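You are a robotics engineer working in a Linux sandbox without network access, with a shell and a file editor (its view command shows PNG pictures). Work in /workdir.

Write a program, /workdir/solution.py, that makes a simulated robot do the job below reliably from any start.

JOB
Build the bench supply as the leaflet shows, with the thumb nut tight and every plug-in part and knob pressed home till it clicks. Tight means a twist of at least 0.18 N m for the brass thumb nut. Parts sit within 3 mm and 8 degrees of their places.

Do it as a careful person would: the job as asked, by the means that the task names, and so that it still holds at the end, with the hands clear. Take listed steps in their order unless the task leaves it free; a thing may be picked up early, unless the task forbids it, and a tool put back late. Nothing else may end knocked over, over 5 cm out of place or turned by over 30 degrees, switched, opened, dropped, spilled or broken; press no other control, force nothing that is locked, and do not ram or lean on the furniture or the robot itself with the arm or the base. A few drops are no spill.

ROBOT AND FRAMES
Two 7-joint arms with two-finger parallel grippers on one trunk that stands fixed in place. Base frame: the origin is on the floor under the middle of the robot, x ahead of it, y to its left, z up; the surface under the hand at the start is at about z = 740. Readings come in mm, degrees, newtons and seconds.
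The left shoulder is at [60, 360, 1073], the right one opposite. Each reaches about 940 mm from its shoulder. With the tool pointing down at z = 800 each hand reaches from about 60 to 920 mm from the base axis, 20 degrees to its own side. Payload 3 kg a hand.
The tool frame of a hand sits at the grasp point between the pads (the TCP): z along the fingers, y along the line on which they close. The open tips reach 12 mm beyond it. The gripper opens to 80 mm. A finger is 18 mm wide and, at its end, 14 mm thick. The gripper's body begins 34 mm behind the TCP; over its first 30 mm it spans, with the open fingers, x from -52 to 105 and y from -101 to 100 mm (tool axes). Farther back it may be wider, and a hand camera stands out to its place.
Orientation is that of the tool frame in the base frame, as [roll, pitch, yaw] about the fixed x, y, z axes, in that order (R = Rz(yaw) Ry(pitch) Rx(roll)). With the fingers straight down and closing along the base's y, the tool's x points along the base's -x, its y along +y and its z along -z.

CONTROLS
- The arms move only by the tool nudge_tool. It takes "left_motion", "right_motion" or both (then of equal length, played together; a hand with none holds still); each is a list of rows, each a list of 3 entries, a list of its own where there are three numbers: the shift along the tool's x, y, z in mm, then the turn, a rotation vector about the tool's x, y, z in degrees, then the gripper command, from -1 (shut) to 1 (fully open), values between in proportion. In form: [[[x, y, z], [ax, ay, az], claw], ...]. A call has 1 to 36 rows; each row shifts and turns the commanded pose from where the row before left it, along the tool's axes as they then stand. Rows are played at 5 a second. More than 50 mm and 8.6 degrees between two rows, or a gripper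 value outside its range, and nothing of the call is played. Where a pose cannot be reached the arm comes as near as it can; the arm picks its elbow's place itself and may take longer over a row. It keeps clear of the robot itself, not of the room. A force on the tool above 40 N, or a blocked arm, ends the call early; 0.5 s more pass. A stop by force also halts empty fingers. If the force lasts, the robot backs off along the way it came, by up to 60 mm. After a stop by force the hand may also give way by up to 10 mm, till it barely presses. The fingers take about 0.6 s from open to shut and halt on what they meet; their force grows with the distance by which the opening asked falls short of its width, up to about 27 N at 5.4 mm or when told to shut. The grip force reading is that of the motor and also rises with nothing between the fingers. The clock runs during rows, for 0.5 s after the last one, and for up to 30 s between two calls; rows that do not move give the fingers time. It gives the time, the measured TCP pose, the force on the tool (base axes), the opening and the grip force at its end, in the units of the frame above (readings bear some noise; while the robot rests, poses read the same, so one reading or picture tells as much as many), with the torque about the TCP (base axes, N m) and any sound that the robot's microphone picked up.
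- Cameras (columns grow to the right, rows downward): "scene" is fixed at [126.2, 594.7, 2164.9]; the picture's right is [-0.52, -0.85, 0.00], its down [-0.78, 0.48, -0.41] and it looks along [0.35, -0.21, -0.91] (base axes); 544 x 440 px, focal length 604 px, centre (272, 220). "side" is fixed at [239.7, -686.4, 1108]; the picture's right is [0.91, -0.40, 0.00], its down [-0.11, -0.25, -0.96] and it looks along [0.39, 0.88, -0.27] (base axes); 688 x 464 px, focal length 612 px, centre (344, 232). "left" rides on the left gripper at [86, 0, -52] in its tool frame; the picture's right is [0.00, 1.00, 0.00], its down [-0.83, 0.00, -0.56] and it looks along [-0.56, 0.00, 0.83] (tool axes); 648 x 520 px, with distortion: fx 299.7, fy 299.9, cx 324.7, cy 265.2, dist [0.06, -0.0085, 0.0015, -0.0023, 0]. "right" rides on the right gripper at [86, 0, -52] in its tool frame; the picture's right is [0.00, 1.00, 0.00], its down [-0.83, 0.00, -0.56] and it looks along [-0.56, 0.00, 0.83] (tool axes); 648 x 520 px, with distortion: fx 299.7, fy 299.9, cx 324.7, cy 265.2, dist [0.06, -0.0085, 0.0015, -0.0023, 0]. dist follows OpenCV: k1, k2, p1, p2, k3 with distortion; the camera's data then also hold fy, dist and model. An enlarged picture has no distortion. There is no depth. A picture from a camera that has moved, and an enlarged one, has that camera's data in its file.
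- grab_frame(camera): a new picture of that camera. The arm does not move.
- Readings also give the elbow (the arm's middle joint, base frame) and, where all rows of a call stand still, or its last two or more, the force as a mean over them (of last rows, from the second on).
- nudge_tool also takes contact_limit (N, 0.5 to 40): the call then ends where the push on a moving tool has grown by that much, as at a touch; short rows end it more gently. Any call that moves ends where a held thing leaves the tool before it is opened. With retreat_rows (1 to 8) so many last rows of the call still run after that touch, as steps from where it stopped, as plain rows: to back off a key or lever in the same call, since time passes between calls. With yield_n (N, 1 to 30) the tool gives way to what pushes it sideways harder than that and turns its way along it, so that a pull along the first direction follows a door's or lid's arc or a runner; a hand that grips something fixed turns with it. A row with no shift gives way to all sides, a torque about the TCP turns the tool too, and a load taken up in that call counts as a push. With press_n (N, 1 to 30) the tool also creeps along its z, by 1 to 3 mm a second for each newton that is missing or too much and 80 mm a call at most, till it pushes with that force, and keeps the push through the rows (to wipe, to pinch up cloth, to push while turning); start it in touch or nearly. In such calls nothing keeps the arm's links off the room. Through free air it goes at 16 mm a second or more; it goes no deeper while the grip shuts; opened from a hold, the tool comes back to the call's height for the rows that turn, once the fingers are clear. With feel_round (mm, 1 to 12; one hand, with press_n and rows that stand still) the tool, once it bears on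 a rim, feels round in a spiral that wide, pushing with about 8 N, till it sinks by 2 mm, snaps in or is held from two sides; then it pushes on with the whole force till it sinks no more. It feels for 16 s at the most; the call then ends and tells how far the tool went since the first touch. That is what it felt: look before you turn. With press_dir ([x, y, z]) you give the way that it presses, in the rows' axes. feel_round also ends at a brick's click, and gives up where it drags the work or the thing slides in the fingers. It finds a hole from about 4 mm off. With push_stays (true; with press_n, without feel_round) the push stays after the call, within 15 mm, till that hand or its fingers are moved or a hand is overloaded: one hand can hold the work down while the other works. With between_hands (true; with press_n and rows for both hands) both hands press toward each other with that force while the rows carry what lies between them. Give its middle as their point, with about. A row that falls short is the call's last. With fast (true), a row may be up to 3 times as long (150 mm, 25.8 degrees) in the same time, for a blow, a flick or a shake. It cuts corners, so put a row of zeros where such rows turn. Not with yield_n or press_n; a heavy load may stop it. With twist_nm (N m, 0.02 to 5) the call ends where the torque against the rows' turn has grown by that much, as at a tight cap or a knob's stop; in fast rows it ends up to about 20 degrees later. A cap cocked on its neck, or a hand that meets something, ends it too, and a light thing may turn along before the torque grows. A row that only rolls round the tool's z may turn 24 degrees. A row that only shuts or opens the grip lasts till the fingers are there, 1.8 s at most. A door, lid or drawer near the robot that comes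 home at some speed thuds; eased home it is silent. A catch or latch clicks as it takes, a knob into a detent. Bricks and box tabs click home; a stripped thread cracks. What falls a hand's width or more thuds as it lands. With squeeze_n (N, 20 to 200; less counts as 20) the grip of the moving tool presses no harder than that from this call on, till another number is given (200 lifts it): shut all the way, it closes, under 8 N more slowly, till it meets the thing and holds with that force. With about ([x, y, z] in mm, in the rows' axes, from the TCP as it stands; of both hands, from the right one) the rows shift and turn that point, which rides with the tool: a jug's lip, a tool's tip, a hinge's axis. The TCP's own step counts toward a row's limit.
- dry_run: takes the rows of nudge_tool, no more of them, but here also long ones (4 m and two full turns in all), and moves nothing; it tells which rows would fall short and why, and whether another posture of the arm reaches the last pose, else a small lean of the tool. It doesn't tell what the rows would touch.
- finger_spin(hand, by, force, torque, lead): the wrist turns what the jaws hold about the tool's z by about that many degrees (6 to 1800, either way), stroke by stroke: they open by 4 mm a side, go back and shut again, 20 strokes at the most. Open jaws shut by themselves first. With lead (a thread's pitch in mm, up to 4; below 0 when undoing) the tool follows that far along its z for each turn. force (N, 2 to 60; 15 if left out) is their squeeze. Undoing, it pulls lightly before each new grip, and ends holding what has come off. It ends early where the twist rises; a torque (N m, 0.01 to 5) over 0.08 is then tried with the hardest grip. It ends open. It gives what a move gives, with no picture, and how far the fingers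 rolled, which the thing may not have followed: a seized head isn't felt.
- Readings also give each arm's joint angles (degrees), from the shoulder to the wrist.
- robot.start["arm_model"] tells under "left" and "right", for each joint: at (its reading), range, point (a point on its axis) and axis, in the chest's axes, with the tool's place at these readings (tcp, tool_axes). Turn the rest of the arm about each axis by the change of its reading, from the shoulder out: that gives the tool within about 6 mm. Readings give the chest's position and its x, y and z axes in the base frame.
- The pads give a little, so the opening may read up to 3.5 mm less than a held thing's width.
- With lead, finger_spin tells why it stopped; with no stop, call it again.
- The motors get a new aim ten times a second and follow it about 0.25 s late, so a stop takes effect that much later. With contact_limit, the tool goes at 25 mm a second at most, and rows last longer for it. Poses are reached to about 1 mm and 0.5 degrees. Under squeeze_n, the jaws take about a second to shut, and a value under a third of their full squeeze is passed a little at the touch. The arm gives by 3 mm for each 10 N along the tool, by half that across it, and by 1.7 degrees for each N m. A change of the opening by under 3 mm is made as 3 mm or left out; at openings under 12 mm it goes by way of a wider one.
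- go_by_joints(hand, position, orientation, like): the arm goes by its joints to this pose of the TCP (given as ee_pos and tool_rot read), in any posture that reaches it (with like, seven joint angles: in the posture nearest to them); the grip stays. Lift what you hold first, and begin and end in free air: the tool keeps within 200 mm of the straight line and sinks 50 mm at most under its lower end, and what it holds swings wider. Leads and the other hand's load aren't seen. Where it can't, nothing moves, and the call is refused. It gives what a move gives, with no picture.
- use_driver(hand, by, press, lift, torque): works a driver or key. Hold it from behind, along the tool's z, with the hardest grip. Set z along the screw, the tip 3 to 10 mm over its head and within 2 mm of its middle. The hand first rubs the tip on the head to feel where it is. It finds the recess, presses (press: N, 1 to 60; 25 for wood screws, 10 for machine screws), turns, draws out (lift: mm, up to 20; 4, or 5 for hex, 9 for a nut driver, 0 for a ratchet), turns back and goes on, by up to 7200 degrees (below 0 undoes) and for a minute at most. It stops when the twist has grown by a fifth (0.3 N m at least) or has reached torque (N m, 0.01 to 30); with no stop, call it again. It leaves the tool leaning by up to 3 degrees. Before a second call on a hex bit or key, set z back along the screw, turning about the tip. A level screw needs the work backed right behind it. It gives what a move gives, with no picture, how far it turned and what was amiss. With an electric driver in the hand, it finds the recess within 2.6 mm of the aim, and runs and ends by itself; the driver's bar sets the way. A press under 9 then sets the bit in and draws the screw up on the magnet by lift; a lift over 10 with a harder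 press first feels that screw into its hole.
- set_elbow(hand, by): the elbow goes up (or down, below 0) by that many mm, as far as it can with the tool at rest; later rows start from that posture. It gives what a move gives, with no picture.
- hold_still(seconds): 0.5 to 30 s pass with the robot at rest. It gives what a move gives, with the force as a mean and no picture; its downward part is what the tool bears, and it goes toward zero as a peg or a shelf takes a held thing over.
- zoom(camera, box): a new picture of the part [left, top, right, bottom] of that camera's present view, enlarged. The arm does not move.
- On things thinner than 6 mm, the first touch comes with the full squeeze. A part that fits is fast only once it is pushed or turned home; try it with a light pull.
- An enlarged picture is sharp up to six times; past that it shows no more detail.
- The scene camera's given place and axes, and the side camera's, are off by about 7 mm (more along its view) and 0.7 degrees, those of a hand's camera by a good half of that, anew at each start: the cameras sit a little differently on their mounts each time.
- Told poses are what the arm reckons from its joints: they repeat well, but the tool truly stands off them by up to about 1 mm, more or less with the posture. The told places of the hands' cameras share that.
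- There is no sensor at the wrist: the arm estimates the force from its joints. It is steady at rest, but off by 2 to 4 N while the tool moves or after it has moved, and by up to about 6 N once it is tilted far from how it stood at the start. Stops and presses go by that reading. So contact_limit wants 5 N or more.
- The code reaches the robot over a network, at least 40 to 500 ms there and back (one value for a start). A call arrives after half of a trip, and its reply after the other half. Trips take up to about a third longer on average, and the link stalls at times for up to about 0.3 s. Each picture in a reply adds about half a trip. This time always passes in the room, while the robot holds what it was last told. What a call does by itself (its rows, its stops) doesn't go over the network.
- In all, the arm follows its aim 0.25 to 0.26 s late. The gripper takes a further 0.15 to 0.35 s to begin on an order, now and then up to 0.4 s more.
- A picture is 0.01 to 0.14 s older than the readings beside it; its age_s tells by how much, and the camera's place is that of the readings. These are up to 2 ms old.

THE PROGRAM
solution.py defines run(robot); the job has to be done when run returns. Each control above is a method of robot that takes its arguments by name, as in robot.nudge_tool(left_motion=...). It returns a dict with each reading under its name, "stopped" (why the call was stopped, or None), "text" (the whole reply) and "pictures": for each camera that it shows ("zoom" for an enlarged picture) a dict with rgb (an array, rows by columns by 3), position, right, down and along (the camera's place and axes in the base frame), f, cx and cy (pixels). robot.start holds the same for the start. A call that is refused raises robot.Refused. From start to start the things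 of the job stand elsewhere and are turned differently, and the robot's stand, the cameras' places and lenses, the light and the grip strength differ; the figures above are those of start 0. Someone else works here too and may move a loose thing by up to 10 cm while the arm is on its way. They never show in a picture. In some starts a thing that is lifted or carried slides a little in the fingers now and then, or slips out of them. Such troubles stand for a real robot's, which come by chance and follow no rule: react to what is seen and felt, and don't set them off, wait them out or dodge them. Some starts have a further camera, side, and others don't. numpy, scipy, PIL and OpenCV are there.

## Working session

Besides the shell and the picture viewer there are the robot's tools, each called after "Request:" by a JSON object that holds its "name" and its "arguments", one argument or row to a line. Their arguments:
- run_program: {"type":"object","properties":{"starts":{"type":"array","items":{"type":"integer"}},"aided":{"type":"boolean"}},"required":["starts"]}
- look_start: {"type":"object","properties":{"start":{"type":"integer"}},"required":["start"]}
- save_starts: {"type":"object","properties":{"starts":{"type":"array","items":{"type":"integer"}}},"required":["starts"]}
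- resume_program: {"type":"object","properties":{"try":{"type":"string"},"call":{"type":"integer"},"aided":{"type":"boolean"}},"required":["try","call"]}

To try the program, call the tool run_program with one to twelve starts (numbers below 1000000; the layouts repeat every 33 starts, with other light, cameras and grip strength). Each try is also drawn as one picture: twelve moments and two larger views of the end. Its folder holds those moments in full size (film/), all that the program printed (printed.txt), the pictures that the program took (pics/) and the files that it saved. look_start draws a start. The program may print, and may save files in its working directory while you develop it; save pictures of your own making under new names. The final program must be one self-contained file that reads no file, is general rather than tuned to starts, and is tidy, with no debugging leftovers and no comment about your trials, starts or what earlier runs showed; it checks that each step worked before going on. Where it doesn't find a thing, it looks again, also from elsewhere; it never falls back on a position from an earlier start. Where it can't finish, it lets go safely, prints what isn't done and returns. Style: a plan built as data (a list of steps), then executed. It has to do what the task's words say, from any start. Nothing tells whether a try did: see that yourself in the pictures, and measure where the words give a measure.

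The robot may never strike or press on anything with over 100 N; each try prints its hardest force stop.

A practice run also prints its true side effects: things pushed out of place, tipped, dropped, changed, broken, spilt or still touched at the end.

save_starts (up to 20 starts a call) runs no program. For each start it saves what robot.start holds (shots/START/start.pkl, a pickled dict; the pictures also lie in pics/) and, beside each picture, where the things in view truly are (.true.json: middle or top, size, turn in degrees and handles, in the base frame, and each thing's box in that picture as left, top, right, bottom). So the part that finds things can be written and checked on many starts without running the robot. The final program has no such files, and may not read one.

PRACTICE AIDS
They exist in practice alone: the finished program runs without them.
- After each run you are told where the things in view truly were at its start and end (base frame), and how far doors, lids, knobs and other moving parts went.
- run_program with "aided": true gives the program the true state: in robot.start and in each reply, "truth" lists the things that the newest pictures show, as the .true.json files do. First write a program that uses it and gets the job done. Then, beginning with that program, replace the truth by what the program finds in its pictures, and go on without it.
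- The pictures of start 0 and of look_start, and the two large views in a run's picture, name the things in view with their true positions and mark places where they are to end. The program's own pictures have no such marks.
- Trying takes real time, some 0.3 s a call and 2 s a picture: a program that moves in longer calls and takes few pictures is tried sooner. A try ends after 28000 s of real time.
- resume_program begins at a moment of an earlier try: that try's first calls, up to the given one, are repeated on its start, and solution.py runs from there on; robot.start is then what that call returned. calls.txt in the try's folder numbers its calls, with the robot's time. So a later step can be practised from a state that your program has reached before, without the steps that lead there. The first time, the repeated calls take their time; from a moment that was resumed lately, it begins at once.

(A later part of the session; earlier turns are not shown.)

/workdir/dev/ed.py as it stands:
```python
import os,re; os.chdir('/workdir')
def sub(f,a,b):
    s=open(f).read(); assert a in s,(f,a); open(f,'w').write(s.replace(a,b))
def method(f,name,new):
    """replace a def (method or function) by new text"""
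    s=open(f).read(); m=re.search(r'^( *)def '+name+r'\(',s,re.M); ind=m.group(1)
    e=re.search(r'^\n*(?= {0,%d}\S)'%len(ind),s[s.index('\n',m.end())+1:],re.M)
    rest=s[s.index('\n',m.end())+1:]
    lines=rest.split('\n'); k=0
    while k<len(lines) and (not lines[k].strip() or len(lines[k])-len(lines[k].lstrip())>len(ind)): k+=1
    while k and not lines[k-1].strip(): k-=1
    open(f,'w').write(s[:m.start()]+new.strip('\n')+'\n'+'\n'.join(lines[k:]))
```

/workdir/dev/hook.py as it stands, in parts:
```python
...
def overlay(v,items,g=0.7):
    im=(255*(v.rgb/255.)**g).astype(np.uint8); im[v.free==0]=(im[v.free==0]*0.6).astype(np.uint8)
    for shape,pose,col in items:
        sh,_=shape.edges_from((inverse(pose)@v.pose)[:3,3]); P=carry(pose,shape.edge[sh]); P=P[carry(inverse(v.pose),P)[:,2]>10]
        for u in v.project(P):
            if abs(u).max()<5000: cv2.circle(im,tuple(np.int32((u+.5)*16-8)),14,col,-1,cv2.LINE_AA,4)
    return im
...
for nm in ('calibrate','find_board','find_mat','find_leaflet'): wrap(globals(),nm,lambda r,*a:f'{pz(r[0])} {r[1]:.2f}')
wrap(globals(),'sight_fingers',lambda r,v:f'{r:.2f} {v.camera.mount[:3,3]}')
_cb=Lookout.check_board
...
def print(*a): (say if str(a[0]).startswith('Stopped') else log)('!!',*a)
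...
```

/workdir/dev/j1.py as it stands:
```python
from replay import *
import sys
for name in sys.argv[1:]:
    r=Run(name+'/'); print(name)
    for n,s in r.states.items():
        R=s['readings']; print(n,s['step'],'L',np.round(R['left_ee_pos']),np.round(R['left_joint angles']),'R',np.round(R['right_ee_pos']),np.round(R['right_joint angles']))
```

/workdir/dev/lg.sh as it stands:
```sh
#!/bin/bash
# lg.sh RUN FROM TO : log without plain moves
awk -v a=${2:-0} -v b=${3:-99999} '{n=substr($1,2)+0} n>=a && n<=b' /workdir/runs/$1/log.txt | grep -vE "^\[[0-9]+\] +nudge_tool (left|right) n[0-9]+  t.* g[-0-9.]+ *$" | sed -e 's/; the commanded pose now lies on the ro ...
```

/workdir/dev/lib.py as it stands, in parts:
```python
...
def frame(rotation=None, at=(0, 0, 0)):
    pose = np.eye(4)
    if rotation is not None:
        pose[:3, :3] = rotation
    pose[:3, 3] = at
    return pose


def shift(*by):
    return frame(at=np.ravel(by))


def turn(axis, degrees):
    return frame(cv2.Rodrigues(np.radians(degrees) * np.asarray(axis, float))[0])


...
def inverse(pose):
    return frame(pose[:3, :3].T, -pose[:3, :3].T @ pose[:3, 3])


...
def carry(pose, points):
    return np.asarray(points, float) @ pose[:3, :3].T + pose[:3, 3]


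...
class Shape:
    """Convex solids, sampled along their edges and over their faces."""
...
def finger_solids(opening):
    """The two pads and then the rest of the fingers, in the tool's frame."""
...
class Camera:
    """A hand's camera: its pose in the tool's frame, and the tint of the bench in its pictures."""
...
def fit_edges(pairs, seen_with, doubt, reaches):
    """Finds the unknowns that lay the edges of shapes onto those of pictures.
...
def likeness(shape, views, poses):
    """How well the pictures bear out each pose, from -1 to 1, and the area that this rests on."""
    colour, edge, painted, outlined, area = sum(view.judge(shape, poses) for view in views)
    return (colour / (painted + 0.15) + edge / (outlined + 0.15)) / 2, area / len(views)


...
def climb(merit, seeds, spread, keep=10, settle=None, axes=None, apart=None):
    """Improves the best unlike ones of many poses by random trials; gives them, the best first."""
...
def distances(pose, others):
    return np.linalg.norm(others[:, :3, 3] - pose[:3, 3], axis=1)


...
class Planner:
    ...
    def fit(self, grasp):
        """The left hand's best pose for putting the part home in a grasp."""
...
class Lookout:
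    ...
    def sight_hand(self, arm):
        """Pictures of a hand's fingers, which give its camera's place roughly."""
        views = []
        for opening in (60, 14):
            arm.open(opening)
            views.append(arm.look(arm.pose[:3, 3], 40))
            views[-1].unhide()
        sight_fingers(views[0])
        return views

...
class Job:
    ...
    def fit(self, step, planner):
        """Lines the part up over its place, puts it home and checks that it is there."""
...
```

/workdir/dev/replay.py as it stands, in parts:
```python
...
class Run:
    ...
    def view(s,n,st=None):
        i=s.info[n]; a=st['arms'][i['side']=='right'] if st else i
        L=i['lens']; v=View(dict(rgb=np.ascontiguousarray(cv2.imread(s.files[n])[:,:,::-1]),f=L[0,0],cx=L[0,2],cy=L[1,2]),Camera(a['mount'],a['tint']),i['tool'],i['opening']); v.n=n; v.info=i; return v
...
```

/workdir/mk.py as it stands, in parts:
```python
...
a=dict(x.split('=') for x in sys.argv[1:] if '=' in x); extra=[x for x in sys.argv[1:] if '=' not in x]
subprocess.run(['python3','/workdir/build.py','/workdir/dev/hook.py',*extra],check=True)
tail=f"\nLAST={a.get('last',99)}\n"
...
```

View /workdir/pics/a.png

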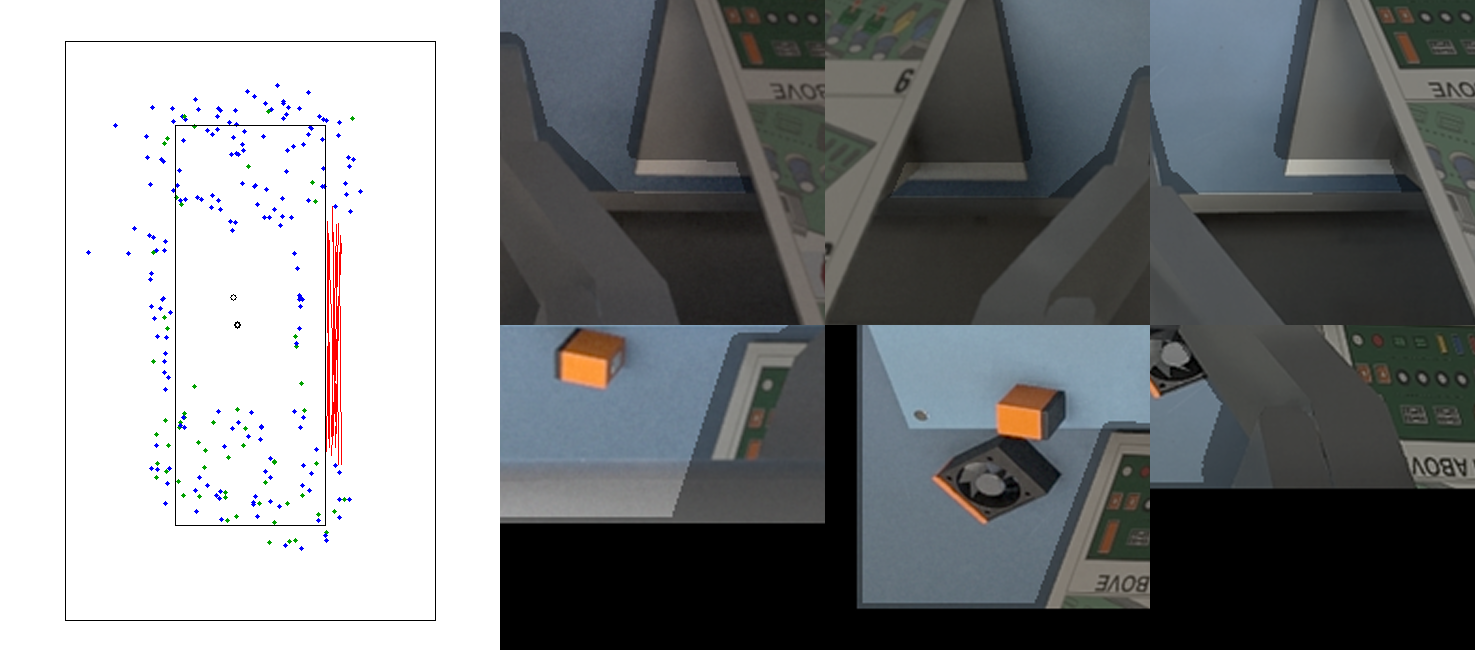

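```bash
cd /workdir/dev; W=230 ./lg.sh 014_start0 322 362 | head -50; echo; W=230 ./lg.sh 014_start0 655 684 | head -36
```

```text
[323] == pick capacitor real 1353s
[323] plan pick right side w22 lean0 c1.9 at [387.8 40.8 758.7] g[ -0. 4.3 -13.1] 2.4s
[327] part capacitor 0.63/0.96 at [400.5 42.9 751.7] moved [3.5 6.7] err[-0.5 -0.1 0.7] tilt 89.7/90
[327] settled [400.1 42.3 753.2] err[-0.9 -0.7 2.2] tilt 90.0/90
[327] plan pick right side w22 lean0 c2.5 at [387. 42.3 757.5] g[ -0. 4.3 -13.1] 1.1s
[330] part capacitor 0.67/0.99 at [400.7 43. 751.5] moved [ 1.9 14.1] err[-0.3 0. 0.5] tilt 90.1/90
[330] part capacitor 0.68/0.96 at [400.5 43. 751.7] moved [0.2 0.4] err[-0.5 -0. 0.7] tilt 90.1/90
[330] settled [400.2 42.7 753.1] err[-0.8 -0.3 2.1] tilt 90.1/90
[330] plan pick right side w22 lean0 c2.2 at [387.1 42.8 757.4] g[ -0. 4.3 -13.1] 0.1s
[333] right n6 {'contact_limit': 8} t904 p[387.5 42.7 757. ] r[-179.9 -0.2 179.4] F[-1.6 -1.8 0.8] o28.4 g0.0 
[336] held capacitor 0.45/0.82 moved [ 0.3 -0.1 1.8 -0.4 4.9 -0.5] err[0.4 0.4 0.2] tilt 94.9/90 0.1s
[336] held capacitor 0.45/0.83 moved [ 0.3 -0.1 1.8 -7.9 4.8 -0. ] err[0.3 0.3 0.2] tilt 94.8/90 0.1s
[336] == hand_over capacitor real 1381s
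[338] held capacitor 0.51/0.74 moved [ 0.6 -0.2 -0.5 0.5 1.7 -0.3] err[ 1.8 -0.1 -1. ] tilt 49.6/43 0.1s
[338] held capacitor 0.46/0.97 moved [ 0.7 0.1 -1.2 -1.1 -2.1 -0.2] err[ 1.9 0.1 -1.7] tilt 45.8/43 0.1s
[340] held capacitor 0.52/0.87 moved [-1.2 0.2 -2.8 -0.5 0.9 0. ] err[-2.7 0.4 -1. ] tilt 44.8/43 0.1s
[340] capacitor: it has moved in the fingers
[340] == recover capacitor real 1396s
[342] == hand_over capacitor real 1398s
[344] held capacitor 0.46/0.99 moved [ 0.1 -0. -0. 0. 0. 0.1] err[ 1.8 -0.2 -1.6] tilt 45.9/43 0.2s
[346] held capacitor 0.49/0.89 moved [-0.9 0.1 -3.2 0. 1.3 -0.4] err[-2.4 0.2 -1.2] tilt 44.6/43 0.2s
[346] capacitor: it has moved in the fingers
[346] == recover capacitor real 1410s
[348] == hand_over capacitor real 1412s
[350] held capacitor 0.45/0.98 moved [ 0. -0. -0. 0. 0. 0.1] err[ 1.8 -0.2 -1.6] tilt 45.9/43 0.2s
[352] held capacitor 0.56/0.86 moved [-1.3 0.2 -2.8 -0.2 0.6 -0. ] err[-3. 0.4 -0.8] tilt 45.3/43 0.2s
[352] capacitor: it has moved in the fingers
[352] == recover capacitor real 1425s
[354] == hand_over capacitor real 1427s
[356] held capacitor 0.44/0.98 moved [ 0. -0. -0. 0. -0. 0.1] err[ 1.9 -0.2 -1.7] tilt 45.9/43 0.1s
[358] held capacitor 0.52/0.81 moved [-2.3 0.2 -2.4 0.1 -0.6 -0.6] err[-3.9 0.4 -0.4] tilt 46.5/43 0.2s
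[358] capacitor: it has moved in the fingers
[358] == recover capacitor real 1439s
[360] == hand_over capacitor real 1442s
[362] held capacitor 0.45/0.99 moved [-0. -0. 0. 0. -0. 0.1] err[ 1.9 -0.2 -1.7] tilt 45.9/43 0.2s

[656] == pick red fuse real 2129s
[656] plan pick right side w30 lean0 c4.4 at [377.9 54.9 757.9] g[-8.7 0. -7.1] 2.0s
[660] part red fuse 0.63/0.96 at [385.8 54.3 745.2] moved [4.1 3.6] err[-0.2 -0.7 0.2] tilt 86.5/88
[660] settled [385.4 53.6 747.2] err[-0.6 -1.4 2.2] tilt 90.0/88
[660] plan pick right side w30 lean0 c5.1 at [378.3 53.5 755.9] g[-8.7 0. -7.1] 0.0s
[663] part red fuse 0.44/0.97 at [385.8 54.2 745.3] moved [2. 1.5] err[-0.2 -0.8 0.3] tilt 88.8/88
[663] part red fuse 0.57/0.96 at [385.8 54.3 745.2] moved [0.1 0.8] err[-0.2 -0.7 0.2] tilt 88.9/88
[663] settled [385.7 54.2 745.9] err[-0.3 -0.8 0.9] tilt 89.8/88
[663] plan pick right side w30 lean0 c5.3 at [378.5 54. 756.6] g[-10.7 0. -7.1] 0.0s
[666] right n6 {'contact_limit': 8} t1686 p[378.3 54.7 756.4] r[-179.8 0. -179.1] F[-0.1 0.3 -0.1] o36.4 g0.1 
[669] held red fuse 0.18/0.93 moved [0.5 0.4 0.8 0.3 1.1 0.4] err[ 0.8 -0.4 0.1] tilt 91.0/88 0.1s
[669] == hand_over red fuse real 2148s
[672] held red fuse 0.32/0.85 moved [ 0.1 0.1 -0.2 0.1 -0.2 0.3] err[ 1.4 -0.7 -0.5] tilt 45.1/42 0.1s
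[672] held red fuse 0.30/0.87 moved [ 1.2 -0. -0.9 0.2 0.4 1.2] err[ 2.4 -0.9 -1.2] tilt 45.7/42 0.1s
[674] held red fuse 0.43/0.56 moved [-2. -0.5 -1.7 -0.4 0.8 0.1] err[-2.4 -0.4 -0.1] tilt 44.4/42 0.0s
[674] red fuse: it has moved in the fingers
[674] == recover red fuse real 2158s
[676] == hand_over red fuse real 2160s
[678] held red fuse 0.31/0.84 moved [ 0.7 -0. -0.5 0.6 0.3 0.3] err[ 2.3 -0.1 -1. ] tilt 45.5/42 0.1s
[678] held red fuse 0.31/0.83 moved [ 0.9 -0. -0.7 0.1 0.4 0.4] err[ 2.6 -0.1 -1.2] tilt 45.5/42 0.1s
[680] held red fuse 0.45/0.55 moved [-2.5 -0.3 -1.8 -0.1 0.6 -0. ] err[-3.7 -0.3 0.7] tilt 44.8/42 0.1s
[680] red fuse: it has moved in the fingers
[680] == recover red fuse real 2168s
[682] == hand_over red fuse real 2169s
[684] held red fuse 0.30/0.86 moved [-0.1 -0.1 0.1 -0. 0. 0.3] err[ 2.1 -0. -0.8] tilt 45.5/42 0.1s
```

```bash
cd /workdir/dev; grep -E "\] (board|calibrate)" ../runs/014_start0/log.txt | awk 'NR%2==0' | cut -c1-80 | head -30; python3 j1.py 014_start0 | awk '($1>300 && $1<372) || ($1>650 && $1<690)' | cut -c1-170; cat bias.py | head -30
```

```text
[35] calibrate [615.9 244.1 767.7] yaw -90.0 0.86 4.6s
[71] board [615.  244.7 770.8] yaw -90.1 0.83
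[93] board [616.2 244.4 770.7] yaw -90.1 0.89
[118] board [616.  244.5 770.9] yaw -90.1 0.88
[161] board [615.3 244.5 770.3] yaw -89.8 0.87
[202] board [615.5 244.7 771.3] yaw -89.8 0.85
[253] board [615.6 244.6 770.9] yaw -89.8 0.89
[298] board [614.7 244.6 770.8] yaw -89.9 0.90
[375] board [615.4 244.8 770.7] yaw -89.8 0.89
[430] board [615.4 244.8 771. ] yaw -89.8 0.97
[483] board [615.5 244.8 770.5] yaw -89.8 0.91
[537] board [615.6 244.5 771.1] yaw -89.8 0.90
[596] board [615.8 244.5 770.9] yaw -89.8 0.89
[632] board [615.8 243.  770.3] yaw -89.9 0.84
306 7 L [591. 362. 827.] [ 77.  61. -72. 133.  95.  48. -57.] R [ 381. -500.  992.] [-137.   65.  116.  155.  -57.   77.   20.]
319 7 L [646. 492. 816.] [ 45.  60. -64. 110.  66.  58. -88.] R [ 381. -500.  992.] [-137.   65.  116.  155.  -57.   77.   20.]
323 7 L [411.  41. 805.] [  95.   29.  -46.  138.   48.   29. -172.] R [ 381. -500.  992.] [-137.   65.  116.  155.  -57.   77.   20.]
336 7 L [378. 569. 994.] [  89.   42. -122.  152.   40.   60.  -64.] R [387.  43. 802.] [-11.  46.  58. 128. -63.  43.  93.]
340 7 L [404.  84. 904.] [ 120.    8.  -92.  151.   87.   50. -131.] R [400.  27. 858.] [-45.  78.  66. 138. -92.  18.  -1.]
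342 7 L [404.  84. 904.] [ 120.    8.  -92.  151.   87.   50. -131.] R [400.  27. 858.] [-45.  78.  66. 138. -92.  18.  -1.]
346 7 L [404.  83. 906.] [ 123.    5.  -94.  151.   85.   47. -130.] R [400.  27. 858.] [-45.  78.  66. 138. -92.  18.  -1.]
348 7 L [404.  83. 906.] [ 123.    5.  -94.  151.   85.   47. -130.] R [400.  27. 858.] [-45.  78.  66. 138. -92.  18.  -1.]
352 7 L [405.  84. 902.] [ 123.   -2.  -94.  151.   82.   40. -130.] R [400.  27. 858.] [-45.  78.  66. 138. -92.  18.  -1.]
354 7 L [405.  84. 902.] [ 123.   -2.  -94.  151.   82.   40. -130.] R [400.  27. 858.] [-45.  78.  66. 138. -92.  18.  -1.]
358 7 L [404.  84. 904.] [ 120.    8.  -92.  151.   87.   50. -130.] R [400.  27. 858.] [-45.  78.  66. 138. -92.  18.  -1.]
360 7 L [404.  84. 904.] [ 120.    9.  -92.  151.   87.   50. -130.] R [400.  27. 858.] [-45.  78.  66. 138. -92.  18.  -1.]
371 7 L [402.  50. 877.] [ 142.  -20. -106.  148.   77.   21. -129.] R [ 379. -501.  992.] [-136.   67.  115.  155.  -58.   79.   21.]
652 13 L [484. 513. 811.] [  50.   34.  -56.  144.   90.   21. -107.] R [ 381. -500.  991.] [-142.   57.  118.  156.  -52.   71.   16.]
656 13 L [372.  55. 801.] [  94.   23.  -38.  152.   30.    2. -151.] R [ 380. -500.  991.] [-142.   57.  118.  156.  -52.   71.   16.]
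669 13 L [382. 570. 992.] [  88.   41. -121.  152.   41.   60.  -65.] R [378.  55. 801.] [ -1.  39.  50. 128. -53.  37.  87.]
674 13 L [416.  82. 907.] [ 130.  -14. -104.  146.   55.   40. -131.] R [395.  28. 865.] [ -37.   58.   68.  137. -140.   17.   72.]
676 13 L [416.  82. 907.] [ 130.  -14. -104.  146.   55.   40. -131.] R [395.  28. 865.] [ -37.   58.   68.  137. -140.   17.   72.]
680 13 L [415.  81. 907.] [  98.   13.  -73.  144.   75.   61. -142.] R [395.  28. 865.] [ -37.   58.   68.  137. -140.   17.   72.]
682 13 L [415.  81. 906.] [  98.   13.  -73.  144.   75.   61. -142.] R [395.  28. 865.] [ -37.   58.   68.  137. -140.   17.   72.]
686 13 L [415.  82. 906.] [ 123.  -23.  -98.  148.   44.   34. -125.] R [395.  28. 865.] [ -37.   58.   68.  137. -140.   17.   71.]
688 13 L [415.  82. 906.] [ 123.  -23.  -98.  148.   44.   34. -125.] R [395.  28. 865.] [ -37.   58.   68.  137. -140.   17.   71.]
from replay import *
import sys
R={}
for name in sys.argv[1:]:
  for d in sorted(glob.glob(f'/workdir/runs/{name}*')):
    if not glob.glob(d+'/dev.pkl'): continue
    r=Run(d.split('/')[-1]); last=None
    for e in r.events:
        if e['what'] not in ('held','part') or len(e['views'])!=1 or (e['what'],e['views'])==last: continue
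        last=e['what'],e['views']; i=r.info[e['views'][0]]; k=KINDS[e['kind']]
        c=[t for t in i['truth'] if NAME.get(t['name'])==k.name]
        if not c: continue
        t=min(c,key=lambda t:np.linalg.norm(e['pose'][:3,3]-t['centre']))
        v=r.bench(e['state']).mask(r.view(e['views'][0],e['state']),None,e['pose'][:3,3],loose=False)
        if e['what']=='held': p,s=refine(k.shape,[v],e['pose'],(1.5,.3,1.5,.7,3,.7),(1.5,1,.7,.5),e['tool'])
        else: p,s=refine(k.shape,[v],e['pose'],(2,2,1.5,5,5,5),(1.8,1.2,.8,.6))
        er=p[:3,3]-t['centre']
        if np.linalg.norm(er)>4: continue
        ray=p[:3,3]-v.pose[:3,3]
        R.setdefault((k.name,e['what']),[]).append([er@unit(ray),np.linalg.norm(ray),np.linalg.norm(np.cross(er,unit(ray))),abs(angle(p[:3,2],Z)-t['tilt']),s])
for k,a in sorted(R.items()):
    a=np.array(a); print(f'{k[0]:17}{k[1]:5} n{len(a):3} depth {a[:,0].mean():5.2f} sd {a[:,0].std():.2f} ({100*(a[:,0]/a[:,1]).mean():5.2f}%) across {a[:,2].mean():.2f} tilt {a[:,3].mean():.1f} sup {a[:,4].mean():.2f} min {a[:,4].min():.2f}')
```

```bash
cd /workdir/dev; for k in 0 1 2 3 4 5 6 7 8 9 10 11; do echo -n "$k: "; grep -E "\] calibrate" ../runs/014_start$k/log.txt | sed -e 's/.*calibrate //' -e 's/ [0-9.]*s$//' | tr '\n' ' '; grep -E "\] board" ../runs/014_start$k/log.txt | sed 's/[][]/ /g' | awk '{x+=$3;y+=$4;z+=$5;n++} END{printf "close %.1f %.1f %.1f n%d\n",x/n,y/n,z/n,n}'; done;  W=200 ./lg.sh 014_start0 60 130 | grep -E "held|board|home|CONTACT|part"
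```

```text
0: [615.8 244.4 770.7] yaw -90.1 0.80 [615.9 244.1 767.7] yaw -90.0 0.86 close 615.5 244.5 770.7 n26
1: [665.7 244.5 768.1] yaw -90.0 0.83 [666.5 243.5 767.5] yaw -89.9 0.85 close 665.8 244.3 768.0 n14
2: [615.9 244.5 770.3] yaw -90.0 0.80 [615.5 244.3 768.1] yaw -89.8 0.85 close 616.2 244.7 770.3 n18
3: [616.6 293.6 768.1] yaw -90.2 0.85 [615.9 294.1 767.5] yaw -89.9 0.87 close 616.6 293.5 768.4 n12
4: [616.  194.6 768.1] yaw -89.9 0.85 [616.  194.2 768.2] yaw -90.0 0.87 close 616.0 194.0 768.1 n22
5: [607.6 299.2 767.6] yaw -179.3 0.88 [607.7 299.3 767.9] yaw -179.1 0.82 close 607.5 299.0 768.1 n18
6: [616.  194.1 767.9] yaw -90.0 0.80 [615.9 194.6 767.9] yaw -89.9 0.87 close 615.8 194.1 767.9 n20
7: [616.  243.9 768.3] yaw -90.0 0.84 [616.1 244.1 768. ] yaw -89.8 0.86 close 615.9 243.8 768.0 n8
8: [615.4 244.3 767.9] yaw -90.0 0.86 [615.4 244.4 768.1] yaw -89.7 0.85 close 615.3 243.7 768.0 n18
9: [665.  194.8 766.9] yaw -89.8 0.82 [666.  194.4 767.8] yaw -89.8 0.86 close 665.3 194.2 767.3 n12
10: [616.7 294.  768.4] yaw -90.2 0.86 [616.1 294.2 768. ] yaw -90.0 0.82 close 616.7 294.3 768.2 n8
11: [616.  344.6 768.5] yaw -90.1 0.87 [617.1 343.7 769. ] yaw -90.3 0.87 close 615.9 344.5 768.5 n12
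[61] part ring transformer 0.71/0.98 at [760.7 638.8 769.6] moved [1.6 1.4] err[-1.3 -0.2 3.6] tilt 0.4/0
[61] part ring transformer 0.81/0.88 at [761.8 640.1 768.5] moved [ 2.1 68.1] err[-0.2 1.1 2.5] tilt 1.6/0
[67] held ring transformer 0.68/0.96 moved [ 1.2 -0.1 -1. -0.2 2.1 -0.3] err[-0.1 -0.2 -3.4] tilt 0.7/0 0.2s
[69] held ring transformer 0.54/0.98 moved [ 1.5 -0. 4.2 0.2 0.4 0.3] err[-0.1 -0.1 -3.3] tilt 0.3/0 0.3s
[69] board [615.1 244.6 770.5] yaw -89.9 0.83
[71] held ring transformer 0.54/0.99 moved [-0. -0.1 0. 0. 0.1 -0. ] err[ 0.2 -0.1 -3.8] tilt 0.5/0 0.3s
[71] board [615. 244.7 770.8] yaw -90.1 0.83
[78] home ring transformer True 0.97 [-0.3 0.6 0.5 -0.4 0.3 -0.3] err[-0.9 0.5 3. ] tilt 0.2/0
[80] part clamp disc 0.70/0.89 at [506.2 661.3 755.8] moved [ 1.4 49.1] err[-0.8 0.3 2.8] tilt 18.2/18
[83] part clamp disc 0.71/0.93 at [506.8 662.2 755.5] moved [1. 1.] err[-0.2 1.2 2.5] tilt 18.2/18
[83] part clamp disc 0.74/0.81 at [506.7 661.6 756.7] moved [1.3 1.6] err[-0.3 0.6 3.7] tilt 19.8/18
[89] held clamp disc 0.70/0.96 moved [-1. 0. 0.6 -0. -1.5 -0. ] err[ 0. -0.4 -3.6] tilt 18.3/18 0.1s
[91] held clamp disc 0.49/0.89 moved [-0.3 -0. 0.2 -0.2 -0.2 0.1] err[-0.9 -0.3 -3. ] tilt 0.4/0 0.1s
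[91] board [616. 244.5 770.8] yaw -90.1 0.86
[93] held clamp disc 0.45/0.97 moved [-0.2 -0. 0. -0.1 1. -0. ] err[-0.4 -0.4 -2.6] tilt 1.2/1 0.1s
[93] board [616.2 244.4 770.7] yaw -90.1 0.89
[103] home clamp disc True 1.00 [ 0.3 -0.2 0.9 -0.2 -0.4 0. ] err[0.4 0.4 2.6] tilt 0.1/0
[105] part thumb nut 0.67/0.76 at [673.3 688.4 749.8] moved [ 0.9 72.5] err[0.3 0.4 2.8] tilt 4.1/0
[108] part thumb nut 0.70/0.75 at [672.8 688. 750.2] moved [ 0.2 161.5] err[-0.2 0. 3.2] tilt 3.4/0
[108] part thumb nut 0.74/0.73 at [673. 688. 749.9] moved [0.4 0.4] err[0. 0. 2.9] tilt 3.2/0
[114] held thumb nut 0.66/0.87 moved [ 0. -0. -0.5 0. 1.5 0. ] err[ 0.1 -0.2 -2.8] tilt 1.5/0 0.1s
[116] held thumb nut 0.56/1.00 moved [-0.1 0. 0.2 -0.1 0. 0. ] err[ 0.4 -0.1 -3.3] tilt 0.2/2 0.1s
[116] board [615.6 244.7 770.8] yaw -90.1 0.89
[118] held thumb nut 0.62/0.99 moved [ 0. -0. -0. -0. -0.1 -0. ] err[ 0.2 0.4 -3. ] tilt 0.3/1 0.1s
[118] board [616. 244.5 770.9] yaw -90.1 0.88
[120] left n4 {'contact_limit': 7} t240 p[675.8 347.2 834.6] r[ 179.7 1.3 -179.2] F[1.7 2. 0.9] o26.6 g27.2 stopped in row 3 (left hand): CONTACT 
[127] home thumb nut True 0.67 [-0.7 -0.8 -0.4 -2.1 0.5 -0. ] err[ 1.2 -0.7 3.5] tilt 0.0/0
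[130] part fan 0.68/1.00 at [670.6 -48.4 761.3] moved [1.3 1.2] err[-0.4 0.6 0.3] tilt 89.3/90
```

```bash
cd /workdir/dev; grep -h sight_fingers ../runs/014_start{0,1,2,3}/log.txt; cat > f4.py <<'E'
from surv import *
ims=[]
for k in (0,2,1):
    r=Run(f'014_start{k}/'); st=r.states[min(r.states)]
    ns=[v['n'] for v in r.d['views'] if v['side']=='left'][3:5]
    print(st['arms'][0]['mount'][:3,3])
    for n in ns:
        v=r.view(n,st); ims.append(overlay(v,[(Shape(finger_solids(v.opening),1.5,20),v.tool)],dim=False,g=0.55)[60:460])
cv2.imwrite('../pics/a.png',np.vstack([np.hstack(ims[i:i+2]) for i in (0,2,4)])[:,:,::-1])
E
rm -f ../pics/a.png; python3 f4.py
```

```text
[11] sight_fingers 0.42 [ 81.6   6.5 -49.4] 0.2s
[27] sight_fingers 0.66 [ 87.7   2.8 -53.8] 0.5s
[11] sight_fingers 0.65 [ 87.6   0.9 -50.5] 0.2s
[27] sight_fingers 0.64 [ 83.8   4.9 -48.6] 0.2s
[11] sight_fingers 0.53 [ 83.8   1.1 -51.9] 0.6s
[27] sight_fingers 0.69 [ 89.5  -2.8 -55.7] 0.2s
[11] sight_fingers 0.65 [ 86.    2.4 -51.3] 0.5s
[27] sight_fingers 0.64 [ 85.1  -2.5 -59. ] 0.9s
[ 81.53   6.56 -49.18]
[ 84.03   0.91 -52.01]
[ 87.36   0.22 -50.9 ]
```

View /workdir/pics/a.png

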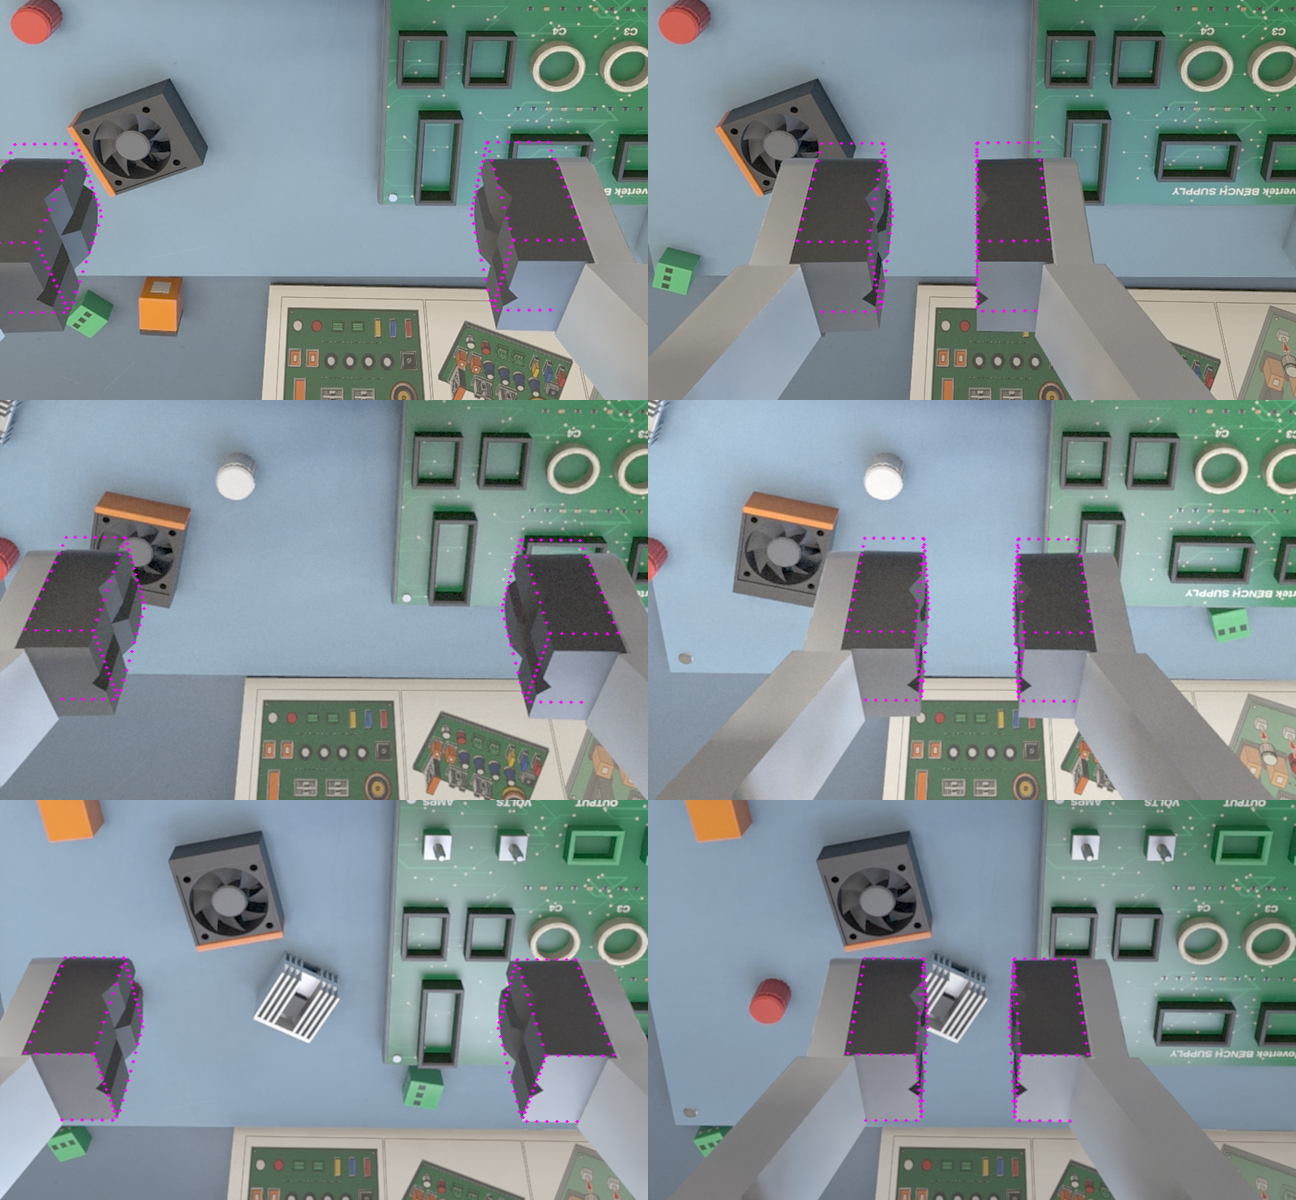

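```bash
cd /workdir/dev; cat > e1.py <<'E'
from ed import *
method('src/f_find.py','sight_fingers','''
def sight_fingers(views):
    """Shifts the mount of a camera till the pads show where they are in its pictures."""
    camera, pads = views[0].camera, [Shape(finger_solids(view.opening)[:2], 1, 2) for view in views]
    offsets = itertools.product(np.arange(-12, 13, 1.5), np.arange(-12, 13, 1.5), np.arange(-16, 17, 2))
    facing = frame(camera.mount[:3, :3] @ turn(X, -15)[:3, :3])

    def merit(shifts):
        return sum(likeness(shape, [view], view.tool @ shifts)[0] for view, shape in zip(views, pads))

    def fitted(moved):
        step, support = fit_edges(list(zip(views, pads)), lambda by: [inverse(camera.mount) @ moved @ shift(by)] * len(pads),
                                  (2, 2, 2), (1, 0.6, 0.4))
        return support, moved @ shift(step)

    shifts, _ = climb(merit, [shift(carry(facing, offset)) for offset in offsets], [0.6, 0.6, 0.6, 0, 0, 0], keep=24,
                      apart=lambda pose, others: distances(pose, others).min() > 2.9)
    support, moved = max(map(fitted, shifts), key=lambda fit: fit[0])
    camera.mount = inverse(moved) @ camera.mount
    return support
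''')
sub('src/k_look.py','sight_fingers(views[0])','sight_fingers(views)')
sub('dev/hook.py','{v.camera.mount[:3,3]}','{v[0].camera.mount[:3,3]}')
E
python3 e1.py; python3 ../build.py; cat > f5.py <<'E'
from surv import *
import lib
for name in [f'014_start{k}' for k in range(12)]+['012_start0','012_start1','012_start2','012_start5','013_start0']:
    r=Run(name+'/'); st=r.states[min(r.states)]; out=name
    for i,side in enumerate(('left','right')):
        vs=[v for v in r.d['views'] if v['side']==side and v['n']<st['n'] and v['lens'][0,0]>500 and 12<v['opening']<62][:2]
        if len(vs)<2: continue
        first=[v for v in r.d['views'] if v['side']==side][0]
        views=[r.view(v['n'],st) for v in vs]; cam=Camera(first['mount'].copy(),st['arms'][i]['tint'])
        for v in views: v.camera=cam
        t=time.time(); s=sight_fingers(views)
        d=carry(st['arms'][i]['mount'],carry(inverse(cam.mount),[0,0,0]))
        out+=f' | {s:.2f} {d.round(1)} {time.time()-t:.1f}s'
    print(out)
E
python3 f5.py
```

```text
014_start0 | 0.68 [-0.3 -0.  -2.5] 0.7s | 0.72 [-0.9  0.   0.6] 0.6s
014_start1 | 0.73 [ 0.4 -0.  -0.1] 0.6s | 0.71 [ 0.1 -0.  -0. ] 0.6s
014_start2 | 0.73 [-0.1 -0.  -2.2] 0.6s | 0.73 [-1.   0.1  0.6] 0.6s
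014_start3 | 0.73 [ 0.1 -0.  -0.1] 0.8s | 0.69 [ 0.1 -0.  -0. ] 0.6s
014_start4 | 0.72 [ 0.6 -0.1 -0.4] 0.6s | 0.69 [-0.2  0.   0.1] 0.7s
014_start5 | 0.70 [-0.3  0.   0.2] 0.6s | 0.68 [ 0.1 -0.  -0. ] 0.6s
014_start6 | 0.72 [ 0.3  0.  -0.2] 0.6s | 0.69 [-0.4  0.1  0.4] 0.6s
014_start7 | 0.73 [ 0.1 -0.  -0.1] 0.6s | 0.67 [-0. -0.  0.] 0.6s
014_start8 | 0.72 [-0.1  0.   0.1] 0.8s | 0.71 [ 0.6 -0.  -0.4] 0.8s
014_start9 | 0.71 [-0.2  0.   0.1] 0.7s | 0.71 [ 0. -0. -0.] 0.7s
014_start10 | 0.70 [-0.3 -0.   0.2] 0.6s | 0.72 [ 0.4  0.  -0.2] 0.7s
014_start11 | 0.74 [-0.1 -0.   0. ] 0.6s | 0.72 [-0.9  0.1  0.7] 0.6s
012_start0 | 0.68 [-0.3 -0.   0.2] 0.6s | 0.72 [-1.   0.   0.6] 0.7s
012_start1 | 0.73 [ 0.3 -0.  -0.1] 0.6s | 0.71 [ 0.6  0.  -0.3] 0.6s
012_start2 | 0.70 [-0.2 -0.   0.2] 0.8s | 0.74 [ 0.5  0.  -0.3] 0.6s
012_start5 | 0.73 [-0.9  0.   0.6] 0.5s | 0.69 [ 0.3 -0.  -0.2] 0.5s
013_start0
```

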